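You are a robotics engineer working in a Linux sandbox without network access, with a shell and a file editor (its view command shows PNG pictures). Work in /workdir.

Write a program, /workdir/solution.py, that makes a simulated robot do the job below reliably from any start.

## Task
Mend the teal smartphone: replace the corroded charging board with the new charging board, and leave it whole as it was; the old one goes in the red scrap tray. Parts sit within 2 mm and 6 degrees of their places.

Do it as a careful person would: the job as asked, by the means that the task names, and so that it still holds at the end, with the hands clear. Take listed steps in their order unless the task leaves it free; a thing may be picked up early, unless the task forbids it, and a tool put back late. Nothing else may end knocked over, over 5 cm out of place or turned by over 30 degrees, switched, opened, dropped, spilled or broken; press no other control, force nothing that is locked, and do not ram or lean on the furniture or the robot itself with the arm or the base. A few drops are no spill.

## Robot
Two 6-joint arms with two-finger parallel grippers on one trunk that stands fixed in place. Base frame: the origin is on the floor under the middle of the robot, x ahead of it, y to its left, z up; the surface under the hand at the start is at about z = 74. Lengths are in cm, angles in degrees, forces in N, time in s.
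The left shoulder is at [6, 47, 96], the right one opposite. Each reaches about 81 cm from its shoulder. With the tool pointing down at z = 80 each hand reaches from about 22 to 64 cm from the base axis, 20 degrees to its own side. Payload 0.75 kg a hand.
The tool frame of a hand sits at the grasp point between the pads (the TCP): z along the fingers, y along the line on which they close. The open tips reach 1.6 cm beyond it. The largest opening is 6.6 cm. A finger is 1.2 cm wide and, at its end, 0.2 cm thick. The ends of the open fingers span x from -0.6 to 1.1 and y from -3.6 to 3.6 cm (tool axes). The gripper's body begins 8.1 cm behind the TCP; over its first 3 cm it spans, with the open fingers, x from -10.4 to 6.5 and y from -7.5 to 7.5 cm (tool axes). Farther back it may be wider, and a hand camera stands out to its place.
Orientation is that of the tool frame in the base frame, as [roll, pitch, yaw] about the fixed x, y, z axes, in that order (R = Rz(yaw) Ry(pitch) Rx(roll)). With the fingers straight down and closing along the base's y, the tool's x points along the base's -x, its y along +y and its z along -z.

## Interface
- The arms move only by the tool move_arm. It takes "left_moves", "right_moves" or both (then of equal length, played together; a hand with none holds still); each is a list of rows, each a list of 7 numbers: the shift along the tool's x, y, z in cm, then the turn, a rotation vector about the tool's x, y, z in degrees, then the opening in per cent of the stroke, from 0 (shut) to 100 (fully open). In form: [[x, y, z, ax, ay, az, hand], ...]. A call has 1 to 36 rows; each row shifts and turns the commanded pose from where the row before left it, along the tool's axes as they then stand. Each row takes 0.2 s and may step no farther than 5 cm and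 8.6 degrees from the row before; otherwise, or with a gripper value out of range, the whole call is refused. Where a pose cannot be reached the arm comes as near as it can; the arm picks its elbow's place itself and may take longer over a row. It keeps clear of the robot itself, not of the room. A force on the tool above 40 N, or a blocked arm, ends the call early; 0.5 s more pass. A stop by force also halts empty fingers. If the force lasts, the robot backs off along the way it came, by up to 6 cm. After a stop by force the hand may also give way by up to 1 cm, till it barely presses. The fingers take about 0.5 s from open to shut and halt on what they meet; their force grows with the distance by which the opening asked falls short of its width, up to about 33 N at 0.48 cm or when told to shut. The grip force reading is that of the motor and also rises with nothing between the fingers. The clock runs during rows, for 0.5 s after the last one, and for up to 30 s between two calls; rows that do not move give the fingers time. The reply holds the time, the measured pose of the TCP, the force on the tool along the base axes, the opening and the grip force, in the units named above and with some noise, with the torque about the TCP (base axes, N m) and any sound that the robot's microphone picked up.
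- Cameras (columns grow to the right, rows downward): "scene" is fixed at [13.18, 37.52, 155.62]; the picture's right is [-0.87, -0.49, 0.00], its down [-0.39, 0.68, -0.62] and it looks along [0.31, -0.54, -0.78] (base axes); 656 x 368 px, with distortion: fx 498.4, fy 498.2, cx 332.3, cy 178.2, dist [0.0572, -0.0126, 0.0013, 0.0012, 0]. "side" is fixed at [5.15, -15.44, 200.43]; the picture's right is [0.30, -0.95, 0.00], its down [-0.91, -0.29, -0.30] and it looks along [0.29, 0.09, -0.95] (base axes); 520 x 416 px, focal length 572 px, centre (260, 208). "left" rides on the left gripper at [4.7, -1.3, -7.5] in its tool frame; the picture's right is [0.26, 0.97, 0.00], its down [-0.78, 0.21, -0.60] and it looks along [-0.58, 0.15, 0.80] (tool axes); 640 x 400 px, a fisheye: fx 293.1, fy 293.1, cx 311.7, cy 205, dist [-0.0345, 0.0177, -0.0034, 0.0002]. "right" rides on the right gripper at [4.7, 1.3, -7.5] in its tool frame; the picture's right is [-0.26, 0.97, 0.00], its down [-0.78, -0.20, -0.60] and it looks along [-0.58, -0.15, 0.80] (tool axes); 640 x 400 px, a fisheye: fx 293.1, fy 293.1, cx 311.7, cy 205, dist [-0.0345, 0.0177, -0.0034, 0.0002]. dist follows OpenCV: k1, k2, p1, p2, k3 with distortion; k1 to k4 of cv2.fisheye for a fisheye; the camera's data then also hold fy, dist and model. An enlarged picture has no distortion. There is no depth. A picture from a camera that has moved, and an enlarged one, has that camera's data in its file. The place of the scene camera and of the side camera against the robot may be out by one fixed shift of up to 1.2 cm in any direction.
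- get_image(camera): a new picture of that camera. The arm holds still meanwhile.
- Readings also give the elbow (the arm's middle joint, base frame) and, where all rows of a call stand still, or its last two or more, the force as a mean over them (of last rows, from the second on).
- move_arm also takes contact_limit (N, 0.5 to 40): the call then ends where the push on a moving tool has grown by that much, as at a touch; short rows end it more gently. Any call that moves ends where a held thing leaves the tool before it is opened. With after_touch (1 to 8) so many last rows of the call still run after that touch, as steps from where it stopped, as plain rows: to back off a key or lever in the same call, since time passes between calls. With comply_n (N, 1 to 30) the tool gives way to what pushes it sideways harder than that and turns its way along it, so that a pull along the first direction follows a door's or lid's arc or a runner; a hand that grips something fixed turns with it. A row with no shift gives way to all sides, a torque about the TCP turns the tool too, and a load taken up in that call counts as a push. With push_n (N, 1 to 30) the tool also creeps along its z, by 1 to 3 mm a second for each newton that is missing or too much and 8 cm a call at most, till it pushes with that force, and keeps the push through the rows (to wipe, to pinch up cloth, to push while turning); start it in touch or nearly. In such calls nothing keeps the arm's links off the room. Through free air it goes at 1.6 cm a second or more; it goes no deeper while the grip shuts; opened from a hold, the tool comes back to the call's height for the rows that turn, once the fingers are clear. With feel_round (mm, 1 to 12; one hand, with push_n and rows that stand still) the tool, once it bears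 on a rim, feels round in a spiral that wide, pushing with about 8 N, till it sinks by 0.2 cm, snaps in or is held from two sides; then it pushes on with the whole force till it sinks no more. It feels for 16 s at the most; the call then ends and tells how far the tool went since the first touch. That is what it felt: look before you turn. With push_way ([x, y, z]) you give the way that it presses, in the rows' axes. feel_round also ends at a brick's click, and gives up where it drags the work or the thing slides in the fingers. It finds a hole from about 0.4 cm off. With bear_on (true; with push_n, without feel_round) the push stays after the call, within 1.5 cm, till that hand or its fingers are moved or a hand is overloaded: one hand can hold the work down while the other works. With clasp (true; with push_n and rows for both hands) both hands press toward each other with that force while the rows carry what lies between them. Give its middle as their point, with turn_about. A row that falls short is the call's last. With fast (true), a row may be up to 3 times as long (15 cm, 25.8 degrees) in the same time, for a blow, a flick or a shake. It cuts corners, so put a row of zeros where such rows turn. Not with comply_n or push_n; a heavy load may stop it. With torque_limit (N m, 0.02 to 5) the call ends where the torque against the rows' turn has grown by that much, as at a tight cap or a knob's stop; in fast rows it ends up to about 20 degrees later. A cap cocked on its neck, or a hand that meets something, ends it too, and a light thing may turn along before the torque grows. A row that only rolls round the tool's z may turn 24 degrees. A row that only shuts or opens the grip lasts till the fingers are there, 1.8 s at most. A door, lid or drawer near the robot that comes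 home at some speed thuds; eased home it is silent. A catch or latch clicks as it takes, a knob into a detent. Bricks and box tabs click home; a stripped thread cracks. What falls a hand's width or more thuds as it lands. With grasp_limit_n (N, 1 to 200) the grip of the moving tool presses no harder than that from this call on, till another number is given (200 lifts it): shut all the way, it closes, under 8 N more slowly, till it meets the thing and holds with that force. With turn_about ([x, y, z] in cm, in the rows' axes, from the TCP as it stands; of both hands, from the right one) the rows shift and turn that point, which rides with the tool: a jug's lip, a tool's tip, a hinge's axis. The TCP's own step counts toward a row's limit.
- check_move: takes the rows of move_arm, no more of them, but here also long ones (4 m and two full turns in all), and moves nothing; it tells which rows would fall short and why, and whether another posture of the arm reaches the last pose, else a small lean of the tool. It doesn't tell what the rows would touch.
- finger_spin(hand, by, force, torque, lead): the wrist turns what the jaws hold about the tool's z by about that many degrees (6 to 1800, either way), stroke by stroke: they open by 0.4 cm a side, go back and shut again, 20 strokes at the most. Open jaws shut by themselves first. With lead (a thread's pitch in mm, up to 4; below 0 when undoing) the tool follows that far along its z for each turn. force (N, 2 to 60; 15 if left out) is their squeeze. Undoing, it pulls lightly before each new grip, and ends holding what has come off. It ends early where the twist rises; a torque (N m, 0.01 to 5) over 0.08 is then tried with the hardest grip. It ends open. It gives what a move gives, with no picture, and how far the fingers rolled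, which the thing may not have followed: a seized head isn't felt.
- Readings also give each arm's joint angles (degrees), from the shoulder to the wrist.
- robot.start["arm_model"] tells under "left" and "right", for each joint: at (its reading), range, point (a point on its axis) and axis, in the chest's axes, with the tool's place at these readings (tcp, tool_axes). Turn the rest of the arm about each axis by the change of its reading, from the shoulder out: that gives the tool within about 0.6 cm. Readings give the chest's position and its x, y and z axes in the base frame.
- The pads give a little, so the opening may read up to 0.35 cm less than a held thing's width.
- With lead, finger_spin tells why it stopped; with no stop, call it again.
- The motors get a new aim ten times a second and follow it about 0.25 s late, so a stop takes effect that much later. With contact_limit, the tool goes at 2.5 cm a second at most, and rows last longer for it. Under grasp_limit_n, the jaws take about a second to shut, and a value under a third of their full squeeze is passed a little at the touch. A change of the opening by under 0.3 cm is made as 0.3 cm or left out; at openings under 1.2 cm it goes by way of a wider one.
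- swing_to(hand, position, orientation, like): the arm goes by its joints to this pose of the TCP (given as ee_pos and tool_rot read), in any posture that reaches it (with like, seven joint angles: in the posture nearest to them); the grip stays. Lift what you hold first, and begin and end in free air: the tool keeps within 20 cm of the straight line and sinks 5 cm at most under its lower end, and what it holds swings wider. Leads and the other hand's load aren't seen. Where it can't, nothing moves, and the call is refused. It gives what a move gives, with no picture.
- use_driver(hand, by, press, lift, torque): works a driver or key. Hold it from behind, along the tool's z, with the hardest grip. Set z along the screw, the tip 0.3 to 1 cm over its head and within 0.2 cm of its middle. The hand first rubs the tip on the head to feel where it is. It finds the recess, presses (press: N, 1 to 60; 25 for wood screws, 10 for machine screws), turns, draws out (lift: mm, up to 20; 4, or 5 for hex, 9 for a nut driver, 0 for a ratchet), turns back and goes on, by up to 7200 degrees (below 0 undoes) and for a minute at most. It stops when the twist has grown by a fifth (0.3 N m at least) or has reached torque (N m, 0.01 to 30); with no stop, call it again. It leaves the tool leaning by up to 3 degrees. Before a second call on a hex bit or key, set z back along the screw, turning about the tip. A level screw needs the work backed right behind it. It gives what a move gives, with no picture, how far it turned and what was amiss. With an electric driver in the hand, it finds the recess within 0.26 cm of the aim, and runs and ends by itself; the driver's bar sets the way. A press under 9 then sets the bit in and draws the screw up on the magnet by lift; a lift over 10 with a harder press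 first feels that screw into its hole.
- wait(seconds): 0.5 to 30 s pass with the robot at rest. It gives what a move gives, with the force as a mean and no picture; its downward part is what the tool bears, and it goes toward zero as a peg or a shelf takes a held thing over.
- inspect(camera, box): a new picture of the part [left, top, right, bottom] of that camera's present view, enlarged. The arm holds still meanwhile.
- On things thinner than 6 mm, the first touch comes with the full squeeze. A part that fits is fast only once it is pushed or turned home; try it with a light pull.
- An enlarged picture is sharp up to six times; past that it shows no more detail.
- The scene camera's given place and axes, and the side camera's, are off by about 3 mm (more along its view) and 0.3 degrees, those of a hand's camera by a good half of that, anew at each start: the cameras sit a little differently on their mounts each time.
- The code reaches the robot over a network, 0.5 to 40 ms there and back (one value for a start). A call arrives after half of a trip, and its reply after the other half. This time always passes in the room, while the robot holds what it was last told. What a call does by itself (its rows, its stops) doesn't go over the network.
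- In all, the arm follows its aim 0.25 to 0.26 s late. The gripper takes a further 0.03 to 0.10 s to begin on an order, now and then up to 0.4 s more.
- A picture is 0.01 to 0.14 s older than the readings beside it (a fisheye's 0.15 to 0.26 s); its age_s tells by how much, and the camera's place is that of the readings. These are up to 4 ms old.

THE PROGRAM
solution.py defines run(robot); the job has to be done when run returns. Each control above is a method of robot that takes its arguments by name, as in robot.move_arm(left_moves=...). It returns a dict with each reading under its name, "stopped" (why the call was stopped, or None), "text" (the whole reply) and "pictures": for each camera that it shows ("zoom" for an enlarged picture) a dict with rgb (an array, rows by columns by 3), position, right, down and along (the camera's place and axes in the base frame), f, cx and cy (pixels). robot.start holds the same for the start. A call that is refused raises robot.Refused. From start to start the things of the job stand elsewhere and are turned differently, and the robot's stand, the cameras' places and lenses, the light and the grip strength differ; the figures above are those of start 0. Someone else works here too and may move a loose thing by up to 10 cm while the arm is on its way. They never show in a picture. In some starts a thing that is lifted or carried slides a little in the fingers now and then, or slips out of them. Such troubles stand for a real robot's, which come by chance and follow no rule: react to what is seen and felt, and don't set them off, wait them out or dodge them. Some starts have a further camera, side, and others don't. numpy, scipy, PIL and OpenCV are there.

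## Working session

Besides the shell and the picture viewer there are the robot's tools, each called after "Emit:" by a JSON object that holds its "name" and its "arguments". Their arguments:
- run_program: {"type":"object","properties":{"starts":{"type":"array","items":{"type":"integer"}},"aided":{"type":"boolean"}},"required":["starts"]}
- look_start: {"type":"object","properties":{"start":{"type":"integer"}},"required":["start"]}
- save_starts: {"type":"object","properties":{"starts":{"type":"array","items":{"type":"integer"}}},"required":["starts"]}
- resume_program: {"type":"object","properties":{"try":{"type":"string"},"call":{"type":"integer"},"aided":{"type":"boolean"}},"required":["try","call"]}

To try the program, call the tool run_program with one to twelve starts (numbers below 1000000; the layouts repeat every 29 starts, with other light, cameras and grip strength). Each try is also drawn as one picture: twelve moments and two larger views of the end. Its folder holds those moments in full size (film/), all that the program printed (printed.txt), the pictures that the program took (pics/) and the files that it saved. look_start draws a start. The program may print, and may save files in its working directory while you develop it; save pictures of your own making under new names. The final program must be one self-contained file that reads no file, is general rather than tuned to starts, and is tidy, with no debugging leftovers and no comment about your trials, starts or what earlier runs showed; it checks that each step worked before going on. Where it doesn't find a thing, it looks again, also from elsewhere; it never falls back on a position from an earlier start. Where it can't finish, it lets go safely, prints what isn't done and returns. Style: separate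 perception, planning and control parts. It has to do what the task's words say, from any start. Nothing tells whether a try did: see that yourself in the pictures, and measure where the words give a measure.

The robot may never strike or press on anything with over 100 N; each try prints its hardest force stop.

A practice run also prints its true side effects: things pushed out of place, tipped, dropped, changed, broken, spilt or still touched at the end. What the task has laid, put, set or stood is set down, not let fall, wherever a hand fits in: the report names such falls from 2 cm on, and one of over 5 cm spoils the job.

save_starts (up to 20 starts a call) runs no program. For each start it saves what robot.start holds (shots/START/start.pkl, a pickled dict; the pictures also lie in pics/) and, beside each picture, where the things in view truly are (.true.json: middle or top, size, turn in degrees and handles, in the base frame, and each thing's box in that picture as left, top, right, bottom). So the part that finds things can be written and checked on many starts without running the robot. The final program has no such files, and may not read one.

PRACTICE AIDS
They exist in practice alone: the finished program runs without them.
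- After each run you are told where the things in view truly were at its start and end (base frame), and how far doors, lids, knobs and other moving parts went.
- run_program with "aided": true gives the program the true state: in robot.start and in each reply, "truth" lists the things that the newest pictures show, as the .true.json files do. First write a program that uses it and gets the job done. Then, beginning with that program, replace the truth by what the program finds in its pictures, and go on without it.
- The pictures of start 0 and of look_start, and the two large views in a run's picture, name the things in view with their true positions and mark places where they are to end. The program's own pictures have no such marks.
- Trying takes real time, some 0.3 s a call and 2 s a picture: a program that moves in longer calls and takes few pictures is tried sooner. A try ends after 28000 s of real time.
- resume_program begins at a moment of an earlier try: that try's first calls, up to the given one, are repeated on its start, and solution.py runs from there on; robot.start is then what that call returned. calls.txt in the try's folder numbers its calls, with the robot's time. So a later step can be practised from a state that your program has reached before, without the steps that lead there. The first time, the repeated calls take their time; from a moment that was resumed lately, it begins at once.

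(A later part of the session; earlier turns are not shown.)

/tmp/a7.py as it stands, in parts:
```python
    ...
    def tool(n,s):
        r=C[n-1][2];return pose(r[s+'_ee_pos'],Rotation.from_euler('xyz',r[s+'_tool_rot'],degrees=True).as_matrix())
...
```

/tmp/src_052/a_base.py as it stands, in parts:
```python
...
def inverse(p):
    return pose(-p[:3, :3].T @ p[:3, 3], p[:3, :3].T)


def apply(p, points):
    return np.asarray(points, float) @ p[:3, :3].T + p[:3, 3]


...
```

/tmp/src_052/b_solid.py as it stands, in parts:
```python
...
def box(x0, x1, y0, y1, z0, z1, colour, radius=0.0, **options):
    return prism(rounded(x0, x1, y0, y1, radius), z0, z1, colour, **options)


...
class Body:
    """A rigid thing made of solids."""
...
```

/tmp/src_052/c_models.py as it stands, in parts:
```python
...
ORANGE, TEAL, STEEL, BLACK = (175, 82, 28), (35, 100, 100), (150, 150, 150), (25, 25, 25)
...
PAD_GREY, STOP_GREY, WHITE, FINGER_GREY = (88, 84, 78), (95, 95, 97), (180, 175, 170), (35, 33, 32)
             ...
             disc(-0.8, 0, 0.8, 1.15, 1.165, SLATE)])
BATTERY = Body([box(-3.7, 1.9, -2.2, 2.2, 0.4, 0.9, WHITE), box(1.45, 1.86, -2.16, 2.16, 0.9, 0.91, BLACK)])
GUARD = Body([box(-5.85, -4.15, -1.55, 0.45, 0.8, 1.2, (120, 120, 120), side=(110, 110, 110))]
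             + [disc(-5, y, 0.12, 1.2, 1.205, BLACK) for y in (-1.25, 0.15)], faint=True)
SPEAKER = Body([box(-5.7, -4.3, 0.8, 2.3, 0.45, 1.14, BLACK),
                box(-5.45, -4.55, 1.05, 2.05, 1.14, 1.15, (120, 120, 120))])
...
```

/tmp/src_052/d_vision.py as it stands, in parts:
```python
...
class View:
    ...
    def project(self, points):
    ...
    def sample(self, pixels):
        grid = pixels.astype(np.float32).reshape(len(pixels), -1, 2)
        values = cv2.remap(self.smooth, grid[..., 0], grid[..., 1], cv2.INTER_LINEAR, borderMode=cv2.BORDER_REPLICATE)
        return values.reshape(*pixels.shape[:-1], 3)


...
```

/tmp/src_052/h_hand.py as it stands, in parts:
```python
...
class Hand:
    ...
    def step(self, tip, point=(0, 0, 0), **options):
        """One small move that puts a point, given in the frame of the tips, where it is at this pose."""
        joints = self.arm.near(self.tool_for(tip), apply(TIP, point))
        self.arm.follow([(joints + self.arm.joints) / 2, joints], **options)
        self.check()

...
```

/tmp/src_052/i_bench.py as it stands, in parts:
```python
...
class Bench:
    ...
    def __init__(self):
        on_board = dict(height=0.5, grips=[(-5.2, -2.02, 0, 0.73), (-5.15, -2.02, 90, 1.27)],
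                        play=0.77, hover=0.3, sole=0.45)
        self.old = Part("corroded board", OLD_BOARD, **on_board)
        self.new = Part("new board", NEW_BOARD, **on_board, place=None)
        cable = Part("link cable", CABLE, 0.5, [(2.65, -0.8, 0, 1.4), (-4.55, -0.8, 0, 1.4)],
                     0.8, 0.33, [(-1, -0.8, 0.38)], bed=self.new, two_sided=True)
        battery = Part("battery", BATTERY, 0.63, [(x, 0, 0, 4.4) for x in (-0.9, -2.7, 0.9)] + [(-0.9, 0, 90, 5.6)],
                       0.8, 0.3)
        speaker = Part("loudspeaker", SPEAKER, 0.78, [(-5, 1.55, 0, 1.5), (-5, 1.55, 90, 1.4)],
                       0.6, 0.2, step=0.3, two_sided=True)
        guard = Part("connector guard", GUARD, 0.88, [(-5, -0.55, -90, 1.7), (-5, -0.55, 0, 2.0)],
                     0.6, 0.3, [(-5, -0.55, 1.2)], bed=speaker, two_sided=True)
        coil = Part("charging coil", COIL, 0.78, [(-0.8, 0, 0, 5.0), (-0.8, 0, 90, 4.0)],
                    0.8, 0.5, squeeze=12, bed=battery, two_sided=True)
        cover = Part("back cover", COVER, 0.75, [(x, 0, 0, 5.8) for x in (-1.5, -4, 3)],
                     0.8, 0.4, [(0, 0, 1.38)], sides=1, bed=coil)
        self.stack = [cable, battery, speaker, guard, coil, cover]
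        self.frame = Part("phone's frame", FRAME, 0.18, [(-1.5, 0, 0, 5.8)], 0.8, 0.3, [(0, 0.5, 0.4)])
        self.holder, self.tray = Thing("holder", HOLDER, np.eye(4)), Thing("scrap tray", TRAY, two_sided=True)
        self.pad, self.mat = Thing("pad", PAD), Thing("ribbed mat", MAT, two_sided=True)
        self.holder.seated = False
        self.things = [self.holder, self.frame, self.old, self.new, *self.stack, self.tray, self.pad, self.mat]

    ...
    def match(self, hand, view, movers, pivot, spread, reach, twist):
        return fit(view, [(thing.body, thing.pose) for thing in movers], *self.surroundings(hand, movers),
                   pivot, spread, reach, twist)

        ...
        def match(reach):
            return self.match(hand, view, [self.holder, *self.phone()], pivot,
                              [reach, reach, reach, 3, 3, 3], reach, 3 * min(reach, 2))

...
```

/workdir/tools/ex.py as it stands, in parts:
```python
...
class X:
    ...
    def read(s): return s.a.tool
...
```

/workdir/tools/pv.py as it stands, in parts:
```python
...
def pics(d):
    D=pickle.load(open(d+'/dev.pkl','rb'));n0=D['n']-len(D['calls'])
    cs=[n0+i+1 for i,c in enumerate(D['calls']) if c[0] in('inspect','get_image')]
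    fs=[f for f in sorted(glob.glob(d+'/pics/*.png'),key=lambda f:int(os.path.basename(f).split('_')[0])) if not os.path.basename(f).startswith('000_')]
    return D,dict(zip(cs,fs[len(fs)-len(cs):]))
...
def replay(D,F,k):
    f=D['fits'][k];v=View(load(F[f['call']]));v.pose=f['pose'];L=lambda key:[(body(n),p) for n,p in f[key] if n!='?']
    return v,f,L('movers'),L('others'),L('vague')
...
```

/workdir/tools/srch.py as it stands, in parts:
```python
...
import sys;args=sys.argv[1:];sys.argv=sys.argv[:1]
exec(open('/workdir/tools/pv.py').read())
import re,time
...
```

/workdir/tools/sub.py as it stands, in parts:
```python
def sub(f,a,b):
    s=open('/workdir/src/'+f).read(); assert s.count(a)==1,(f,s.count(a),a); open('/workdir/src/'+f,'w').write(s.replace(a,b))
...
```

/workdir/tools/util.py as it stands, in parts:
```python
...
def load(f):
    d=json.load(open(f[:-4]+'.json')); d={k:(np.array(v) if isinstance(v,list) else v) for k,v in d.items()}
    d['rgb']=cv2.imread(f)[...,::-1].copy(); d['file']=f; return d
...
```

View /workdir/view/a.png

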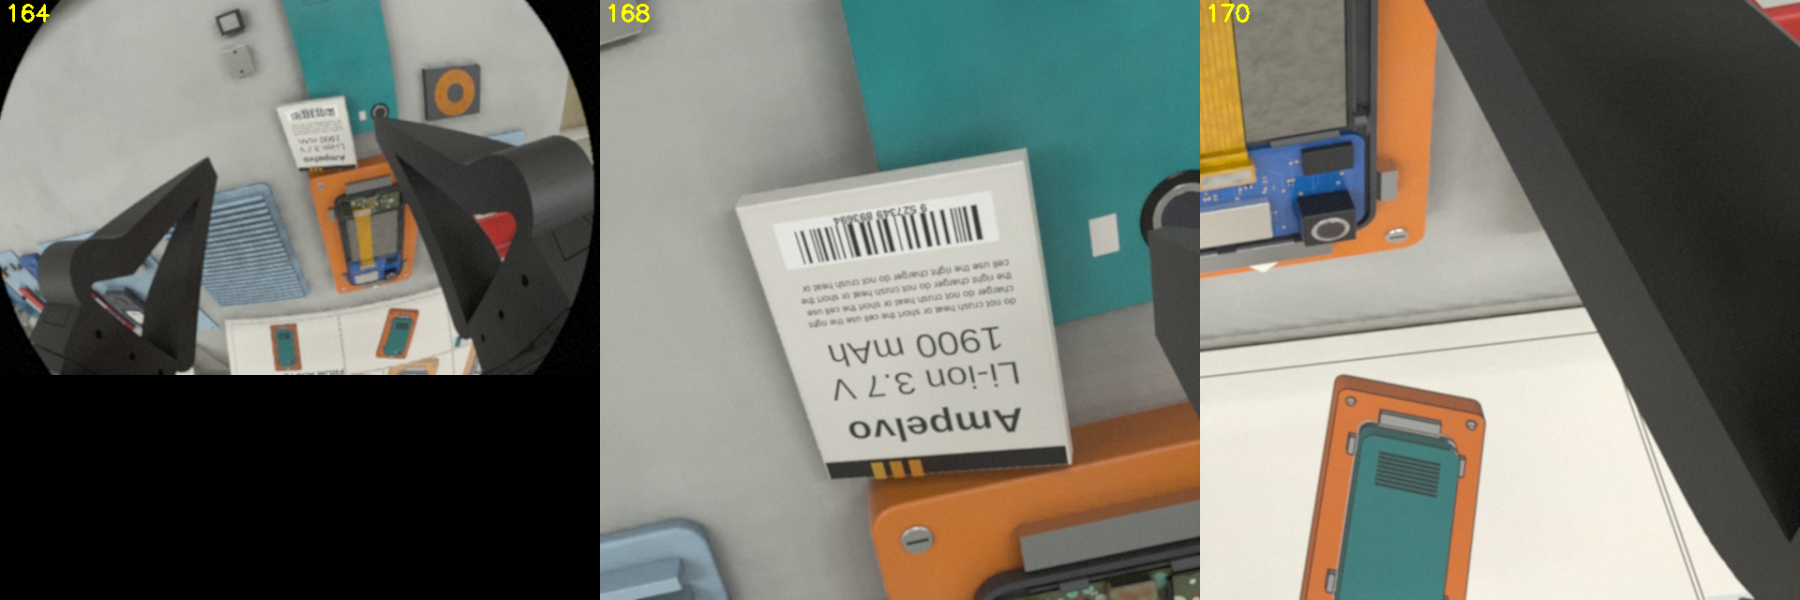

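```bash
cd /workdir && cat tools/drops.py && cat > /tmp/real.py <<'E'
import glob,pickle,re,os,numpy as np
n=0;runs=0
for d in sorted(glob.glob('/workdir/runs/0[2-5][0-9]_start*')):
    if not os.path.exists(d+'/out.txt') or not os.path.exists(d+'/dev.pkl'): continue
    t=open(d+'/out.txt').read()
    if '===== 0' not in t: continue
    runs+=1
    ms=list(re.finditer(r'^(\d+) TROUBLE (.*left the tool.*|.*slipped out.*)$',t,re.M))
    if not ms: continue
    D=pickle.load(open(d+'/dev.pkl','rb'))
    for m in ms:
        c=int(m[1]);step=re.findall(r'===== \d+ (.*?) call',t[:m.start()])[-1]
        key=step.split()[-1] if 'scrap' not in step else 'corroded'
        if 'new board' in step: key='new'
        H=[(i+1,x) for i,(_,_,r) in enumerate(D['calls']) for x in r.get('truth',[]) if key in x['name'] and 'round' not in x['name']]
        b=[x for i,x in H if i<c];a=[x for i,x in H if c<=i<c+12]
        o=D['origin']
        f=lambda x:f"{(np.array(x['centre'])-o).round(1)} y{x['yaw']+90:.0f} t{x['tilt']}"
        print(d[-13:],step[:22].ljust(22),f(b[-1]) if b and o is not None else '','->',f(a[-1]) if a and o is not None else '','END' if '\nEND' in t else 'FAIL')
print(runs)
E
python3 /tmp/real.py
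```

```text
"""drops.py RUN : true pose of each part after each drop, and what troubles followed"""
import sys,glob,pickle,re,numpy as np
from scipy.spatial.transform import Rotation
FULL={'battery':'white battery','loudspeaker':'square loudspeaker','charging coil':'charging coil','link cable':'amber link cable','connector guard':'connector guard','corroded board':'corroded charging board','back cover':'teal back cover','new board':'new charging board'}
for d in sorted(glob.glob('/workdir/runs/'+sys.argv[1]+'*')):
    D=pickle.load(open(d+'/dev.pkl','rb'));n0=D['n']-len(D['calls']);L=open(d+'/out.txt').read().split('\n');part=None
    for i,l in enumerate(L):
        m=re.match(r'\d+ pick ([a-z ]+) ',l)
        if m: part=m.group(1)
        if 'TROUBLE' in l and('INJECTED' in l or 'left the tool' in l or 'slipped' in l):
            n=int(l.split()[0]);t=next((t for c in D['calls'][n-n0+2:] for t in c[2].get('truth',[]) if t['name']==FULL[part]),None)
            nxt=[];
            for x in L[i+1:]:
                if x.startswith('=====') or 'INJECTED' in x: break
                if 'TROUBLE' in x or 'FAILED' in x: nxt.append('F' if 'FAILED' in x else 't')
            if t:
                k=[k for k in t if k not in('name','box')]
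                if len(sys.argv)>2: print(t);sys.exit()
                R=np.array(t['axes']) if 'axes' in t else None
                print(d.split('/')[-1][4:],n,part,(np.array(t['centre'])-D['origin']).round(1),{k:t[k] for k in t if 'tilt' in k or 'turn' in k},''.join(nxt))
            else: print(d.split('/')[-1][4:],n,part,'not seen',''.join(nxt))
s/028_start20 take out the link cabl [-21.7  11.1   2.1] y0 t1 -> [-20.5   8.3  -1.2] y0 t0 FAIL
s/029_start15 fit the link cable     [-0.9 -0.8  0.7] y1 t0 -> [-1.  -0.8  0.7] y0 t0 FAIL
/032_start134 take out the battery   [-0.9  0.   2.2] y0 t2 -> [-0.6  0.1  0.8] y2 t4 FAIL
/038_start154 fit the battery        [-17.2   4.5   2.9] y0 t0 -> [-9.2  2.  -0.1] y3 t22 FAIL
/038_start155 take out the battery   [-1.  -0.1  2.9] y0 t0 -> [-8.4 -1.5  0.4] y0 t14 FAIL
/038_start163 take out the link cabl [-4.9 19.9 -0.1] y0 t2 -> [-4.7 19.9 -1.2] y0 t0 FAIL
/038_start164 take out the charging  [-0.8  0.   1.3] y0 t0 -> [-0.8  0.   0.8] y0 t0 FAIL
/039_start156 take out the connector [-5.1 -0.7  2.6] y0 t0 -> [-19.5   3.5  -1.2] y45 t0 END
/039_start163 put the corroded board [-5.2  0.3  2.7] y0 t1 -> [ 6.4 12.1 -0.8] y5 t0 END
/039_start164 take out the charging  [-0.9 -0.2  1.2] y0 t1 -> [-1.1 -4.4  0. ] y0 t27 END
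041_start2002 put the corroded board [-5.   0.1  3.1] y0 t0 -> [ 3.7 11.5 -0.8] y22 t0 END
041_start2005 take out the charging  [-0.9 -0.2  2.9] y0 t0 -> [-18.3 -27.9  -1.1] y-2 t0 END
041_start2007 take out the connector [-4.9 -0.7  2.3] y0 t0 -> [-9.4  0.5 -1.2] y96 t180 FAIL
041_start2009 fit the charging coil  [-12.3   7.6   2.8] y0 t0 -> [-2.4  1.1  1. ] y-2 t10 END
041_start2011 take out the link cabl [-1.2 -1.   3.2] y1 t1 -> [-20.  -10.3  -1.2] y68 t0 END
042_start2015 take out the connector [-5.  -0.5  2.2] y0 t1 -> [-14.2   8.1  -1.2] y80 t0 END
042_start2020 fit the new board      [-5.1  0.   1.3] y-1 t1 -> [-5.   0.   0.5] y0 t0 END
046_start2028 take out the connector [-5.2 -0.6  2.4] y0 t1 -> [-19.3   4.9  -1.2] y33 t0 FAIL
046_start2029 take out the link cabl [-1.1 -1.1  3.3] y0 t1 -> [-16.3 -11.6  -0.3] y-1 t0 FAIL
052_start2037 take out the battery   [-16.4   2.9   0.1] y1 t1 -> [-16.5   3.8  -1.2] y1 t0 END
052_start2038 take out the battery   [-10.7   0.4   3. ] y0 t0 -> [-11.2  -2.9  -0.3] y0 t17 FAIL
052_start2043 take out the connector [-5.1 -0.5  2.4] y0 t0 -> [-6.   5.  -0.5] y-1 t52 FAIL
125
```

```bash
cd /workdir && cat > /tmp/disp.py <<'E'
import glob,pickle,re,os,numpy as np
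for d in sorted(glob.glob('/workdir/runs/0[3-5][0-9]_start*')):
    if not os.path.exists(d+'/out.txt') or not os.path.exists(d+'/dev.pkl'): continue
    t=open(d+'/out.txt').read()
    if '===== 0' not in t or int(d.split('/')[-1][:3])<37: continue
    D=pickle.load(open(d+'/dev.pkl','rb'))
    st={int(a):int(b) for a,b in re.findall(r'===== (\d+) .*? call (\d+)',t)}
    if D['origin'] is None: continue
    o=[]
    for name,k in (('white battery',5),('corroded charging board',7),('square loudspeaker',4)):
        H=[(i+1,x) for i,(_,_,r) in enumerate(D['calls']) for x in r.get('truth',[]) if x['name']==name and i+1<=st.get(k,1e9)]
        bad=[(i,x) for i,x in H if x['tilt']>=3]
        if bad:
            i,x=bad[0];g=[l for l in t.split('\n') if re.match(r'\d+ grip',l) and int(l.split()[0])<=i][-1]
            o.append(f"{name[-7:]} c{i} t{x['tilt']} last t{H[-1][1]['tilt']} :: {g[:110]}")
    if o: print(d[-13:],*o)
E
python3 /tmp/disp.py; for d in runs/04[126]_* runs/052_*; do awk '/===== 3/,/===== 4/' $d/out.txt | grep " grip " | head -1 | cut -c1-110; done | awk '{print}' | sed 's/.*grip//' | sort | awk 'NR%2==0' | head -30
```

```text
/037_start150 battery c81 t4 last t4 :: 81 grip 0 0 0.6 [ 0.03 -0.1  -0.01] | r tip [-5.11 -0.52  0.84] F [12. 13.  5.] gap 1.59 off [-0.4  0.3]
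/039_start164 battery c57 t3 last t0 :: 56 grip 5 0 0.8 [ 0.01 -0.13 -0.04] | r tip [-0.76 -0.12  0.9 ] F [ 8.  7. -0.] gap 4.95 off [-1.2  0.6]
/039_start165 battery c73 t4 last t6 :: 71 grip 5 0 0.8 [ 0.    0.02 -0.05] | r tip [-0.75  0.02  0.9 ] F [-6. -5.  0.] gap 4.95 off [-0.5  0.4]
041_start2003 battery c110 t5 last t5 :: 110 grip 5 0 0.6 [-0.   -0.04 -0.06] | l tip [-5.01 -0.61  0.98] F [ 4. -5.  6.] gap 1.59 off [-0.3  0.1]
042_start2006 battery c58 t3 last t0 :: 57 grip 15 0 0.8 [-0.03 -0.09 -0.01] | r tip [-0.68 -0.08  0.95] F [10. 11.  0.] gap 4.96 off [-0.7  0.5]
046_start2025 battery c107 t3 last t0 :: 106 grip 15 0 0.8 [ 0.07  0.1  -0.07] | l tip [-0.77  0.1   1.01] F [-13.  20.   2.] gap 4.96 off [-0.4  0.7] g board c172 t5 last t2 :: 172 grip 0 0 0.6 [-0.03  0.02 -0.07] | l tip [-4.99  1.54  0.85] F [ 3. -4.  1.] gap 1.39 off [-0.3  0.3]
046_start2027 speaker c95 t3 last t8 :: 64 grip 5 0 0.8 [-0.   -0.03  0.  ] | r tip [-0.71  0.1   0.85] F [-4. -4. -0.] gap 4.96 off [-1.4  0.6]
046_start2028 battery c103 t6 last t6 :: 103 grip -5 0 0.6 [0.01 0.02 0.  ] | r tip [-4.99 -0.52  0.92] F [7. 8. 4.] gap 1.6 off [-0.2  0.3]
046_start2029 battery c120 t4 last t4 :: 120 grip 0 0 0.6 [ 0.01  0.   -0.02] | r tip [-5.01 -0.56  0.9 ] F [-1. -1.  1.] gap 1.57 off [-0.2  0.5]
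046_start2030 battery c122 t5 last t5 :: 122 grip 0 0 0.6 [ 0.02  0.02 -0.02] | r tip [-5.   -0.53  0.9 ] F [-5. -6.  2.] gap 1.57 off [-0.4  0.6]
046_start2031 battery c61 t3 last t0 :: 60 grip 0 0 0.8 [-0.07 -0.16  0.13] | l tip [-0.74 -0.16  0.68] F [ 12. -14.   0.] gap 4.96 off [-0.6  0.3]
046_start2034 battery c54 t3 last t0 :: 53 grip 5 0 0.8 [-0.04 -0.03  0.03] | r tip [-0.71 -0.03  0.82] F [-4. -5.  1.] gap 4.96 off [-0.4  0.3]
052_start2042 battery c95 t5 last t6 :: 95 grip 5 0 0.6 [-0.06 -0.02 -0.06] | l tip [-5.   -0.66  0.98] F [ 10. -11.   2.] gap 1.6 off [-0.5  0.3]
052_start2043 battery c88 t6 last t6 :: 88 grip 10 0 0.6 [ 0.01 -0.01 -0.03] | l tip [-5.01 -0.61  0.99] F [ 1. -3.  3.] gap 1.58 off [-0.3  0.4]
 -5 0 0.6 [0.01 0.02 0.  ] | r tip [-4.99 -0.52  0.92] F [7. 8. 4.] gap 1.6 off [-0.2  0.3]
 0 0 0.6 [ 0.    0.01 -0.02] | r tip [-5.   -0.56  0.9 ] F [-2. -2.  0.] gap 1.57 off [-0.4  0.5]
 0 0 0.6 [ 0.01  0.   -0.02] | r tip [-5.01 -0.56  0.9 ] F [-1. -1.  1.] gap 1.57 off [-0.2  0.5]
 0 0 0.6 [ 0.02  0.02 -0.  ] | r tip [-4.99 -0.54  0.88] F [-5. -6.  1.] gap 1.58 off [-0.4  0.4]
 0 0 0.6 [ 0.03 -0.   -0.11] | l tip [-5.01 -0.54  0.99] F [-3.  4.  0.] gap 1.58 off [-0.8  0.4]
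 0 0 0.6 [ 0.08  0.01 -0.03] | r tip [-4.99 -0.48  0.91] F [-8. -7.  1.] gap 1.57 off [-0.2  0.5]
 0 0 0.6 [ 0.08 -0.01 -0.02] | l tip [-5.   -0.48  0.9 ] F [-1.  0.  2.] gap 1.58 off [-0.3  0.4]
 0 0 0.6 [ 0.11 -0.    0.01] | r tip [-5.01 -0.46  0.87] F [-10. -11.   2.] gap 1.6 off [-0.4  0.7]
 0 0 0.6 [-0.    0.03  0.  ] | r tip [-4.98 -0.57  0.88] F [ 5.  6. -0.] gap 1.58 off [-0.6  0.5]
 0 0 0.6 [-0.02  0.   -0.04] | r tip [-5.   -0.58  0.92] F [6. 5. 0.] gap 1.57 off [-0.5  0.3]
 0 0 0.6 [-0.05  0.01  0.01] | r tip [-5.   -0.61  0.87] F [ 0. -0.  3.] gap 1.58 off [-0.3  0.3]
 0 0 0.6 [-0.05  0.03  0.  ] | r tip [-4.98 -0.61  0.88] F [13. 13.  3.] gap 1.6 off [-0.4  0.5]
 0 0 0.6 [-0.05 -0.07  0.03] | r tip [-5.07 -0.61  0.85] F [-7. -6.  0.] gap 1.59 off [-0.3  0.4]
 0 0 0.6 [-0.07  0.01  0.01] | r tip [-5.   -0.63  0.87] F [17. 14.  0.] gap 1.59 off [-0.7  0.5]
 0 0 0.6 [-0.07 -0.01  0.06] | r tip [-5.02 -0.63  0.82] F [ 9. 11.  1.] gap 1.58 off [-0.4  0.5]
 0 0 0.6 [0.   0.04 0.  ] | r tip [-4.97 -0.56  0.88] F [15. 15.  4.] gap 1.57 off [-0.3  0.3]
 0 0 0.6 [0.02 0.03 0.  ] | r tip [-4.97 -0.54  0.88] F [5. 5. 1.] gap 1.59 off [-0.5  0.3]
 0 0 0.6 [0.05 0.01 0.03] | r tip [-5.01 -0.52  0.85] F [-3. -2. -0.] gap 1.57 off [-0.3  0.1]
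 10 0 0.6 [ 0.01 -0.01 -0.03] | l tip [-5.01 -0.61  0.99] F [ 1. -3.  3.] gap 1.58 off [-0.3  0.4]
 10 0 0.6 [-0.01 -0.03 -0.  ] | l tip [-5.03 -0.63  0.97] F [-2.  5.  1.] gap 1.58 off [-0.4  0.5]
 5 0 0.6 [ 0.01 -0.02 -0.05] | l tip [-4.99 -0.6   0.98] F [ 14. -21.   4.] gap 1.58 off [-0.6  0.5]
 5 0 0.6 [ 0.09 -0.05  0.04] | l tip [-5.03 -0.52  0.89] F [-5.  5. -1.] gap 1.59 off [-1.1  0.7]
 5 0 0.6 [-0.04 -0.    0.  ] | l tip [-5.   -0.65  0.92] F [ 10. -13.   3.] gap 1.58 off [-0.1 -0. ]
 5 0 0.6 [-0.08 -0.03 -0.1 ] | l tip [-5.01 -0.7   1.03] F [ 17. -19.   0.] gap 1.58 off [-1.2  0.7]
```

```bash
cd /workdir && cat src/b_solid.py && cat > /tmp/rect.py <<'E'
import sys;args=sys.argv[1:];sys.argv=sys.argv[:1]
exec(open('/workdir/tools/pv.py').read())
ims=[]
for d in args:
    D,F=pics('/workdir/runs/'+d)
    k=[k for k,f in enumerate(D['fits']) if f['movers'][0][0]=='BATTERY' and f['support']>0.6 and f['movers'][0][1][2,3]<-1][0]
    v,f,mv,ot,vg=replay(D,F,k);p=f['motion']@mv[0][1]
    x,y=np.meshgrid(np.arange(-4.2,2.4,0.0125),np.arange(2.7,-2.7,-0.0125))
    im=v.sample(v.project(apply(inverse(v.pose)@p,np.stack([x,y,0*x+0.9],-1))))
    print(d,[(round(a,1),im[(abs(y)<1.3)&(abs(x-a)<0.1)].mean().round()) for a in np.arange(-4.1,2.3,0.2)])
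    ims.append(im[...,::-1].astype(np.uint8))
cv2.imwrite('/workdir/view/a.png',np.concatenate(ims,1))
E
python3 /tmp/rect.py 052_start2035 052_start2036 052_start2044 | sed 's/np.float[0-9]*//g; s/[()]//g'
```

```text
# ----------------------------------------------------------------------------- shapes

class Solid:
    """A convex solid with the edges by which it can be found.  Glossy sides turn grey when seen at a slant."""

    def __init__(self, corners, colour, edges=(), side=None, gloss=0.0):
        planes = ConvexHull(corners).equations
        self.planes = planes[np.unique(planes.round(5), axis=0, return_index=True)[1]]
        self.corners = np.asarray(corners, float)
        self.colour = np.array(colour, float)
        self.side = 0.7 * self.colour if side is None else np.array(side, float)
        self.edges, self.gloss = list(edges), gloss


def prism(outline, z0, z1, colour, sharp=True, **options):
    low = np.c_[outline, np.full(len(outline), z0)]
    top = np.c_[outline, np.full(len(outline), z1)]
    rings = [top, low] if z1 - z0 > 0.08 else [top]
    edges = [(ring[i - 1], ring[i]) for ring in rings for i in range(len(ring))]
    return Solid(np.r_[low, top], colour, edges if sharp else (), **options)


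def rounded(x0, x1, y0, y1, radius):
    corners = np.array([(x1, y1), (x0, y1), (x0, y0), (x1, y0)], float)
    if not radius:
        return corners
    signs = np.array([(1, 1), (-1, 1), (-1, -1), (1, -1)])
    return np.array([c - radius * s + radius * np.array([np.cos(a), np.sin(a)])
                     for k, (c, s) in enumerate(zip(corners, signs))
                     for a in np.radians(90 * k + np.arange(0, 91, 22.5))])


def box(x0, x1, y0, y1, z0, z1, colour, radius=0.0, **options):
    return prism(rounded(x0, x1, y0, y1, radius), z0, z1, colour, **options)


def wall(length, width, radius, thickness, z0, z1, colour, **options):
    """A closed wall with rounded corners about the origin, as a list of solids."""
    outer, inner = (rounded(d - length / 2, length / 2 - d, d - width / 2, width / 2 - d, radius - d)
                    for d in (0, thickness))
    pieces = [prism(np.array([outer[i - 1], outer[i], inner[i], inner[i - 1]]), z0, z1, colour, **options)
              for i in range(len(outer))]
    for piece in pieces:
        piece.edges = piece.edges[1::2]
    return pieces


def disc(x, y, radius, z0, z1, colour, **options):
    angles = np.radians(np.arange(0, 360, 18))
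    return prism(np.c_[x + radius * np.cos(angles), y + radius * np.sin(angles)], z0, z1, colour, **options)


class Body:
    """A rigid thing made of solids."""

    def __init__(self, solids, spacing=0.1, faint=False):
        self.solids, self.faint = solids, faint
        self.corners = np.concatenate([s.corners for s in solids])
        self.low, self.high = self.corners.min(0), self.corners.max(0)
        self.middle = (self.low + self.high) / 2
        self.middles = np.array([(s.corners.min(0) + s.corners.max(0)) / 2 for s in solids])
        self.radii = np.array([np.linalg.norm(s.corners - m, axis=1).max() for s, m in zip(solids, self.middles)])
        points, tangents = [np.zeros((0, 3))], [np.zeros((0, 3))]
        for solid in solids:
            for a, b in solid.edges:
                length = np.linalg.norm(b - a)
                count = max(1, int(length / spacing))
                points.append(a + np.outer((np.arange(count) + 0.5) / count, b - a))
                tangents.append(np.tile((b - a) / length, (count, 1)))
        self.points, self.tangents = np.concatenate(points), np.concatenate(tangents)

    def cast(self, origin, rays):
        """How far each unit ray goes till it meets the body, and the colour there."""
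        depth, colour = np.full(len(rays), np.inf), np.zeros((len(rays), 3))
        offsets = self.middles - origin
        near = (offsets ** 2).sum(1)[:, None] - (offsets @ rays.T) ** 2 < self.radii[:, None] ** 2
        for solid, candidates in zip(self.solids, near):
            index = np.flatnonzero(candidates)
            if not len(index):
                continue
            rate = rays[index] @ solid.planes[:, :3].T
            reach = -(solid.planes[:, :3] @ origin + solid.planes[:, 3]) / np.where(rate == 0, 1e-12, rate)
            entries = np.where(rate < 0, reach, -np.inf)
            enter, leave = entries.max(1), np.where(rate >= 0, reach, np.inf).min(1)
            hit = (enter < leave) & (enter > 0) & (enter < depth[index])
            face = entries[hit].argmax(1)
            side = solid.side + solid.gloss * (1 + rate[hit, face, None]) ** 2 * (125 - solid.side)
            depth[index[hit]] = enter[hit]
            colour[index[hit]] = np.where(solid.planes[face, 2:3] > 0.5, solid.colour, side)
        return depth, colour


052_start2035 [-4.1, 133.0, -3.9, 120.0, -3.7, 145.0, -3.5, 185.0, -3.3, 181.0, -3.1, 135.0, -2.9, 125.0, -2.7, 125.0, -2.5, 183.0, -2.3, 178.0, -2.1, 156.0, -1.9, 156.0, -1.7, 158.0, -1.5, 159.0, -1.3, 182.0, -1.1, 169.0, -0.9, 139.0, -0.7, 143.0, -0.5, 181.0, -0.3, 155.0, -0.1, 140.0, 0.1, 147.0, 0.3, 151.0, 0.5, 140.0, 0.7, 93.0, 0.9, 95.0, 1.1, 141.0, 1.3, 143.0, 1.5, 69.0, 1.7, 42.0, 1.9, 75.0, 2.1, 101.0]
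052_start2036 [-4.1, 140.0, -3.9, 125.0, -3.7, 162.0, -3.5, 199.0, -3.3, 193.0, -3.1, 144.0, -2.9, 137.0, -2.7, 138.0, -2.5, 208.0, -2.3, 204.0, -2.1, 185.0, -1.9, 185.0, -1.7, 185.0, -1.5, 185.0, -1.3, 212.0, -1.1, 196.0, -0.9, 163.0, -0.7, 166.0, -0.5, 207.0, -0.3, 176.0, -0.1, 160.0, 0.1, 171.0, 0.3, 174.0, 0.5, 162.0, 0.7, 108.0, 0.9, 110.0, 1.1, 166.0, 1.3, 171.0, 1.5, 81.0, 1.7, 45.0, 1.9, 81.0, 2.1, 111.0]
052_start2044 [-4.1, 116.0, -3.9, 110.0, -3.7, 140.0, -3.5, 165.0, -3.3, 163.0, -3.1, 123.0, -2.9, 120.0, -2.7, 125.0, -2.5, 171.0, -2.3, 160.0, -2.1, 150.0, -1.9, 148.0, -1.7, 147.0, -1.5, 147.0, -1.3, 166.0, -1.1, 151.0, -0.9, 128.0, -0.7, 135.0, -0.5, 166.0, -0.3, 143.0, -0.1, 142.0, 0.1, 158.0, 0.3, 167.0, 0.5, 155.0, 0.7, 100.0, 0.9, 105.0, 1.1, 153.0, 1.3, 155.0, 1.5, 68.0, 1.7, 36.0, 1.9, 75.0, 2.1, 101.0]
```

View /workdir/view/a.png

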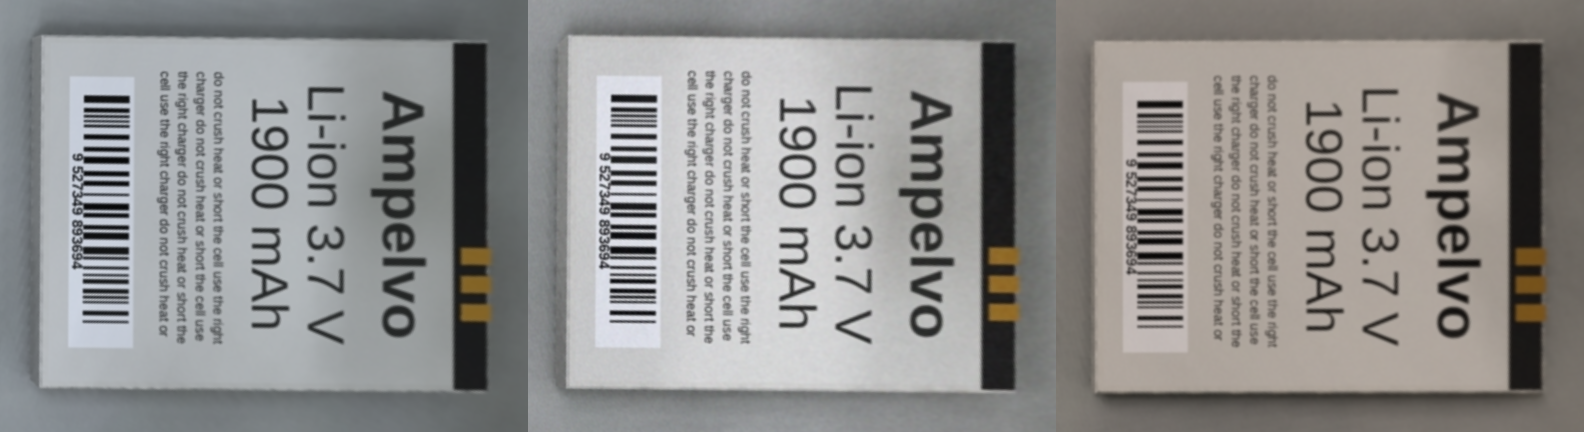

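```bash
cd /workdir && cat > /tmp/e.py <<'E'
exec(open('/workdir/tools/sub.py').read())
sub('c_models.py','''BATTERY = Body([box(-3.7, 1.9, -2.2, 2.2, 0.4, 0.9, WHITE), box(1.45, 1.86, -2.16, 2.16, 0.9, 0.91, BLACK)])
''','''BATTERY = Body([box(-3.7, 1.9, -2.2, 2.2, 0.4, 0.9, WHITE), box(1.45, 1.86, -2.16, 2.16, 0.9, 0.91, BLACK)]
               + [box(x0, x1, -1.5, 1.5, 0.9, 0.901, share * np.array(WHITE), sharp=False)
                  for x0, x1, share in ((-3.17, -2.6, 0.6), (-2.2, -1.4, 0.85), (-1.05, 0.1, 0.8), (0.57, 1.03, 0.55))])
''')
sub('i_bench.py','SPEAKER, 0.78,','SPEAKER, 0.85,')
sub('i_bench.py','GUARD, 0.88,','GUARD, 0.96,')
E
python3 /tmp/e.py; sed -i 's/^from/from/' tools/srch.py; cat tools/dv.py | head -30; P=battery python3 tools/srch.py '04[3-6]_start*' '052_start*' '038_start*'
```

```text
import sys,glob,os,json,pickle
sys.path.insert(0,'/workdir/tools')
from util import load,last,mont
for f in sorted(glob.glob('/workdir/src/[a-y]_*.py')): exec(compile(open(f).read(),f,'exec'))
np.set_printoptions(precision=3,suppress=True,linewidth=200)
def overlay(view,scene,targets,vague=(),gain=1.0,scale=1.0):
    im=(255*(view.rgb[...,::-1]/255.)**(1/gain)).astype(np.uint8).copy()
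    if scale!=1: im=cv2.resize(im,None,fx=scale,fy=scale,interpolation=cv2.INTER_CUBIC)
    e=Edges(view,scene,targets,np.eye(4),0.05,limit=4000,vague=vague)
    if e.count:
        pl,s=e.nearest(np.zeros(e.count),1.0)
        for p,a,b in zip(e.pixels,pl,s):
            cv2.circle(im,tuple(int(round(x)) for x in ((p+0.5)*scale-0.5)*16),16,(0,255,0) if abs(a)<1.5 and b>0.3 else (0,0,255),-1,cv2.LINE_AA,4)
    return im
def top(view,frame,z,xr,yr,s=60,grid=1.0,gain=1.0):
    xs=np.arange(xr[0],xr[1],1/s);ys=np.arange(yr[1],yr[0],-1/s)
    X,Y=np.meshgrid(xs,ys);P=np.stack([X,Y,np.full_like(X,z)],-1)
    u=view.project(apply(frame,P)).astype(np.float32)
    im=cv2.remap(view.rgb,u[...,0],u[...,1],cv2.INTER_CUBIC)[...,::-1].copy()
    if gain!=1: im=(255*(im/255.)**(1/gain)).astype(np.uint8)
    if grid:
        o=im.copy()
        gx=np.arange(np.ceil(xr[0]/grid)*grid,xr[1],grid);gy=np.arange(np.ceil(yr[0]/grid)*grid,yr[1],grid)
        for x in gx: k=int(round((x-xr[0])*s)); cv2.line(o,(k,0),(k,im.shape[0]),(0,255,255),1)
        for y in gy: k=int(round((yr[1]-y)*s)); cv2.line(o,(0,k),(im.shape[1],k),(0,255,255),1)
        im=cv2.addWeighted(im,0.75,o,0.25,0)
        for x in gx: cv2.putText(im,f'{x:.3g}' if abs(x)>1e-6 else '0',(int(round((x-xr[0])*s))+1,10),0,0.38,(0,255,255))
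        for y in gy: cv2.putText(im,f'{y:.3g}' if abs(y)>1e-6 else '0',(0,int(round((yr[1]-y)*s))-2),0,0.38,(0,255,255))
    return im
def mount0(side):
t154 battery [-9.2  2.  -0.1] t22 best true 0.57 false 0.33 5s
t155 battery [-8.4 -1.5  0.4] t14 best true 0.59 false 0.30 5s
2024 battery [-15.6   8.3  -0.6] t0 best true 0.00 false 0.22 4s
2027 battery [-6.5  7.8 -0.8] t172 best true 0.05 false 0.40 3s
2032 battery [-3.   0.4  1. ] t6 best true 0.71 false 0.45 5s | close 0.72 [ 0. -0. -0.] 0
2037 battery [-16.5   3.8  -1.2] t0 best true 0.60 false 0.12 5s | close 0.66 [ 0.  -0.3  0.1] -0
2038 battery [-11.2  -2.9  -0.3] t17 best true 0.44 false 0.39 5s
```

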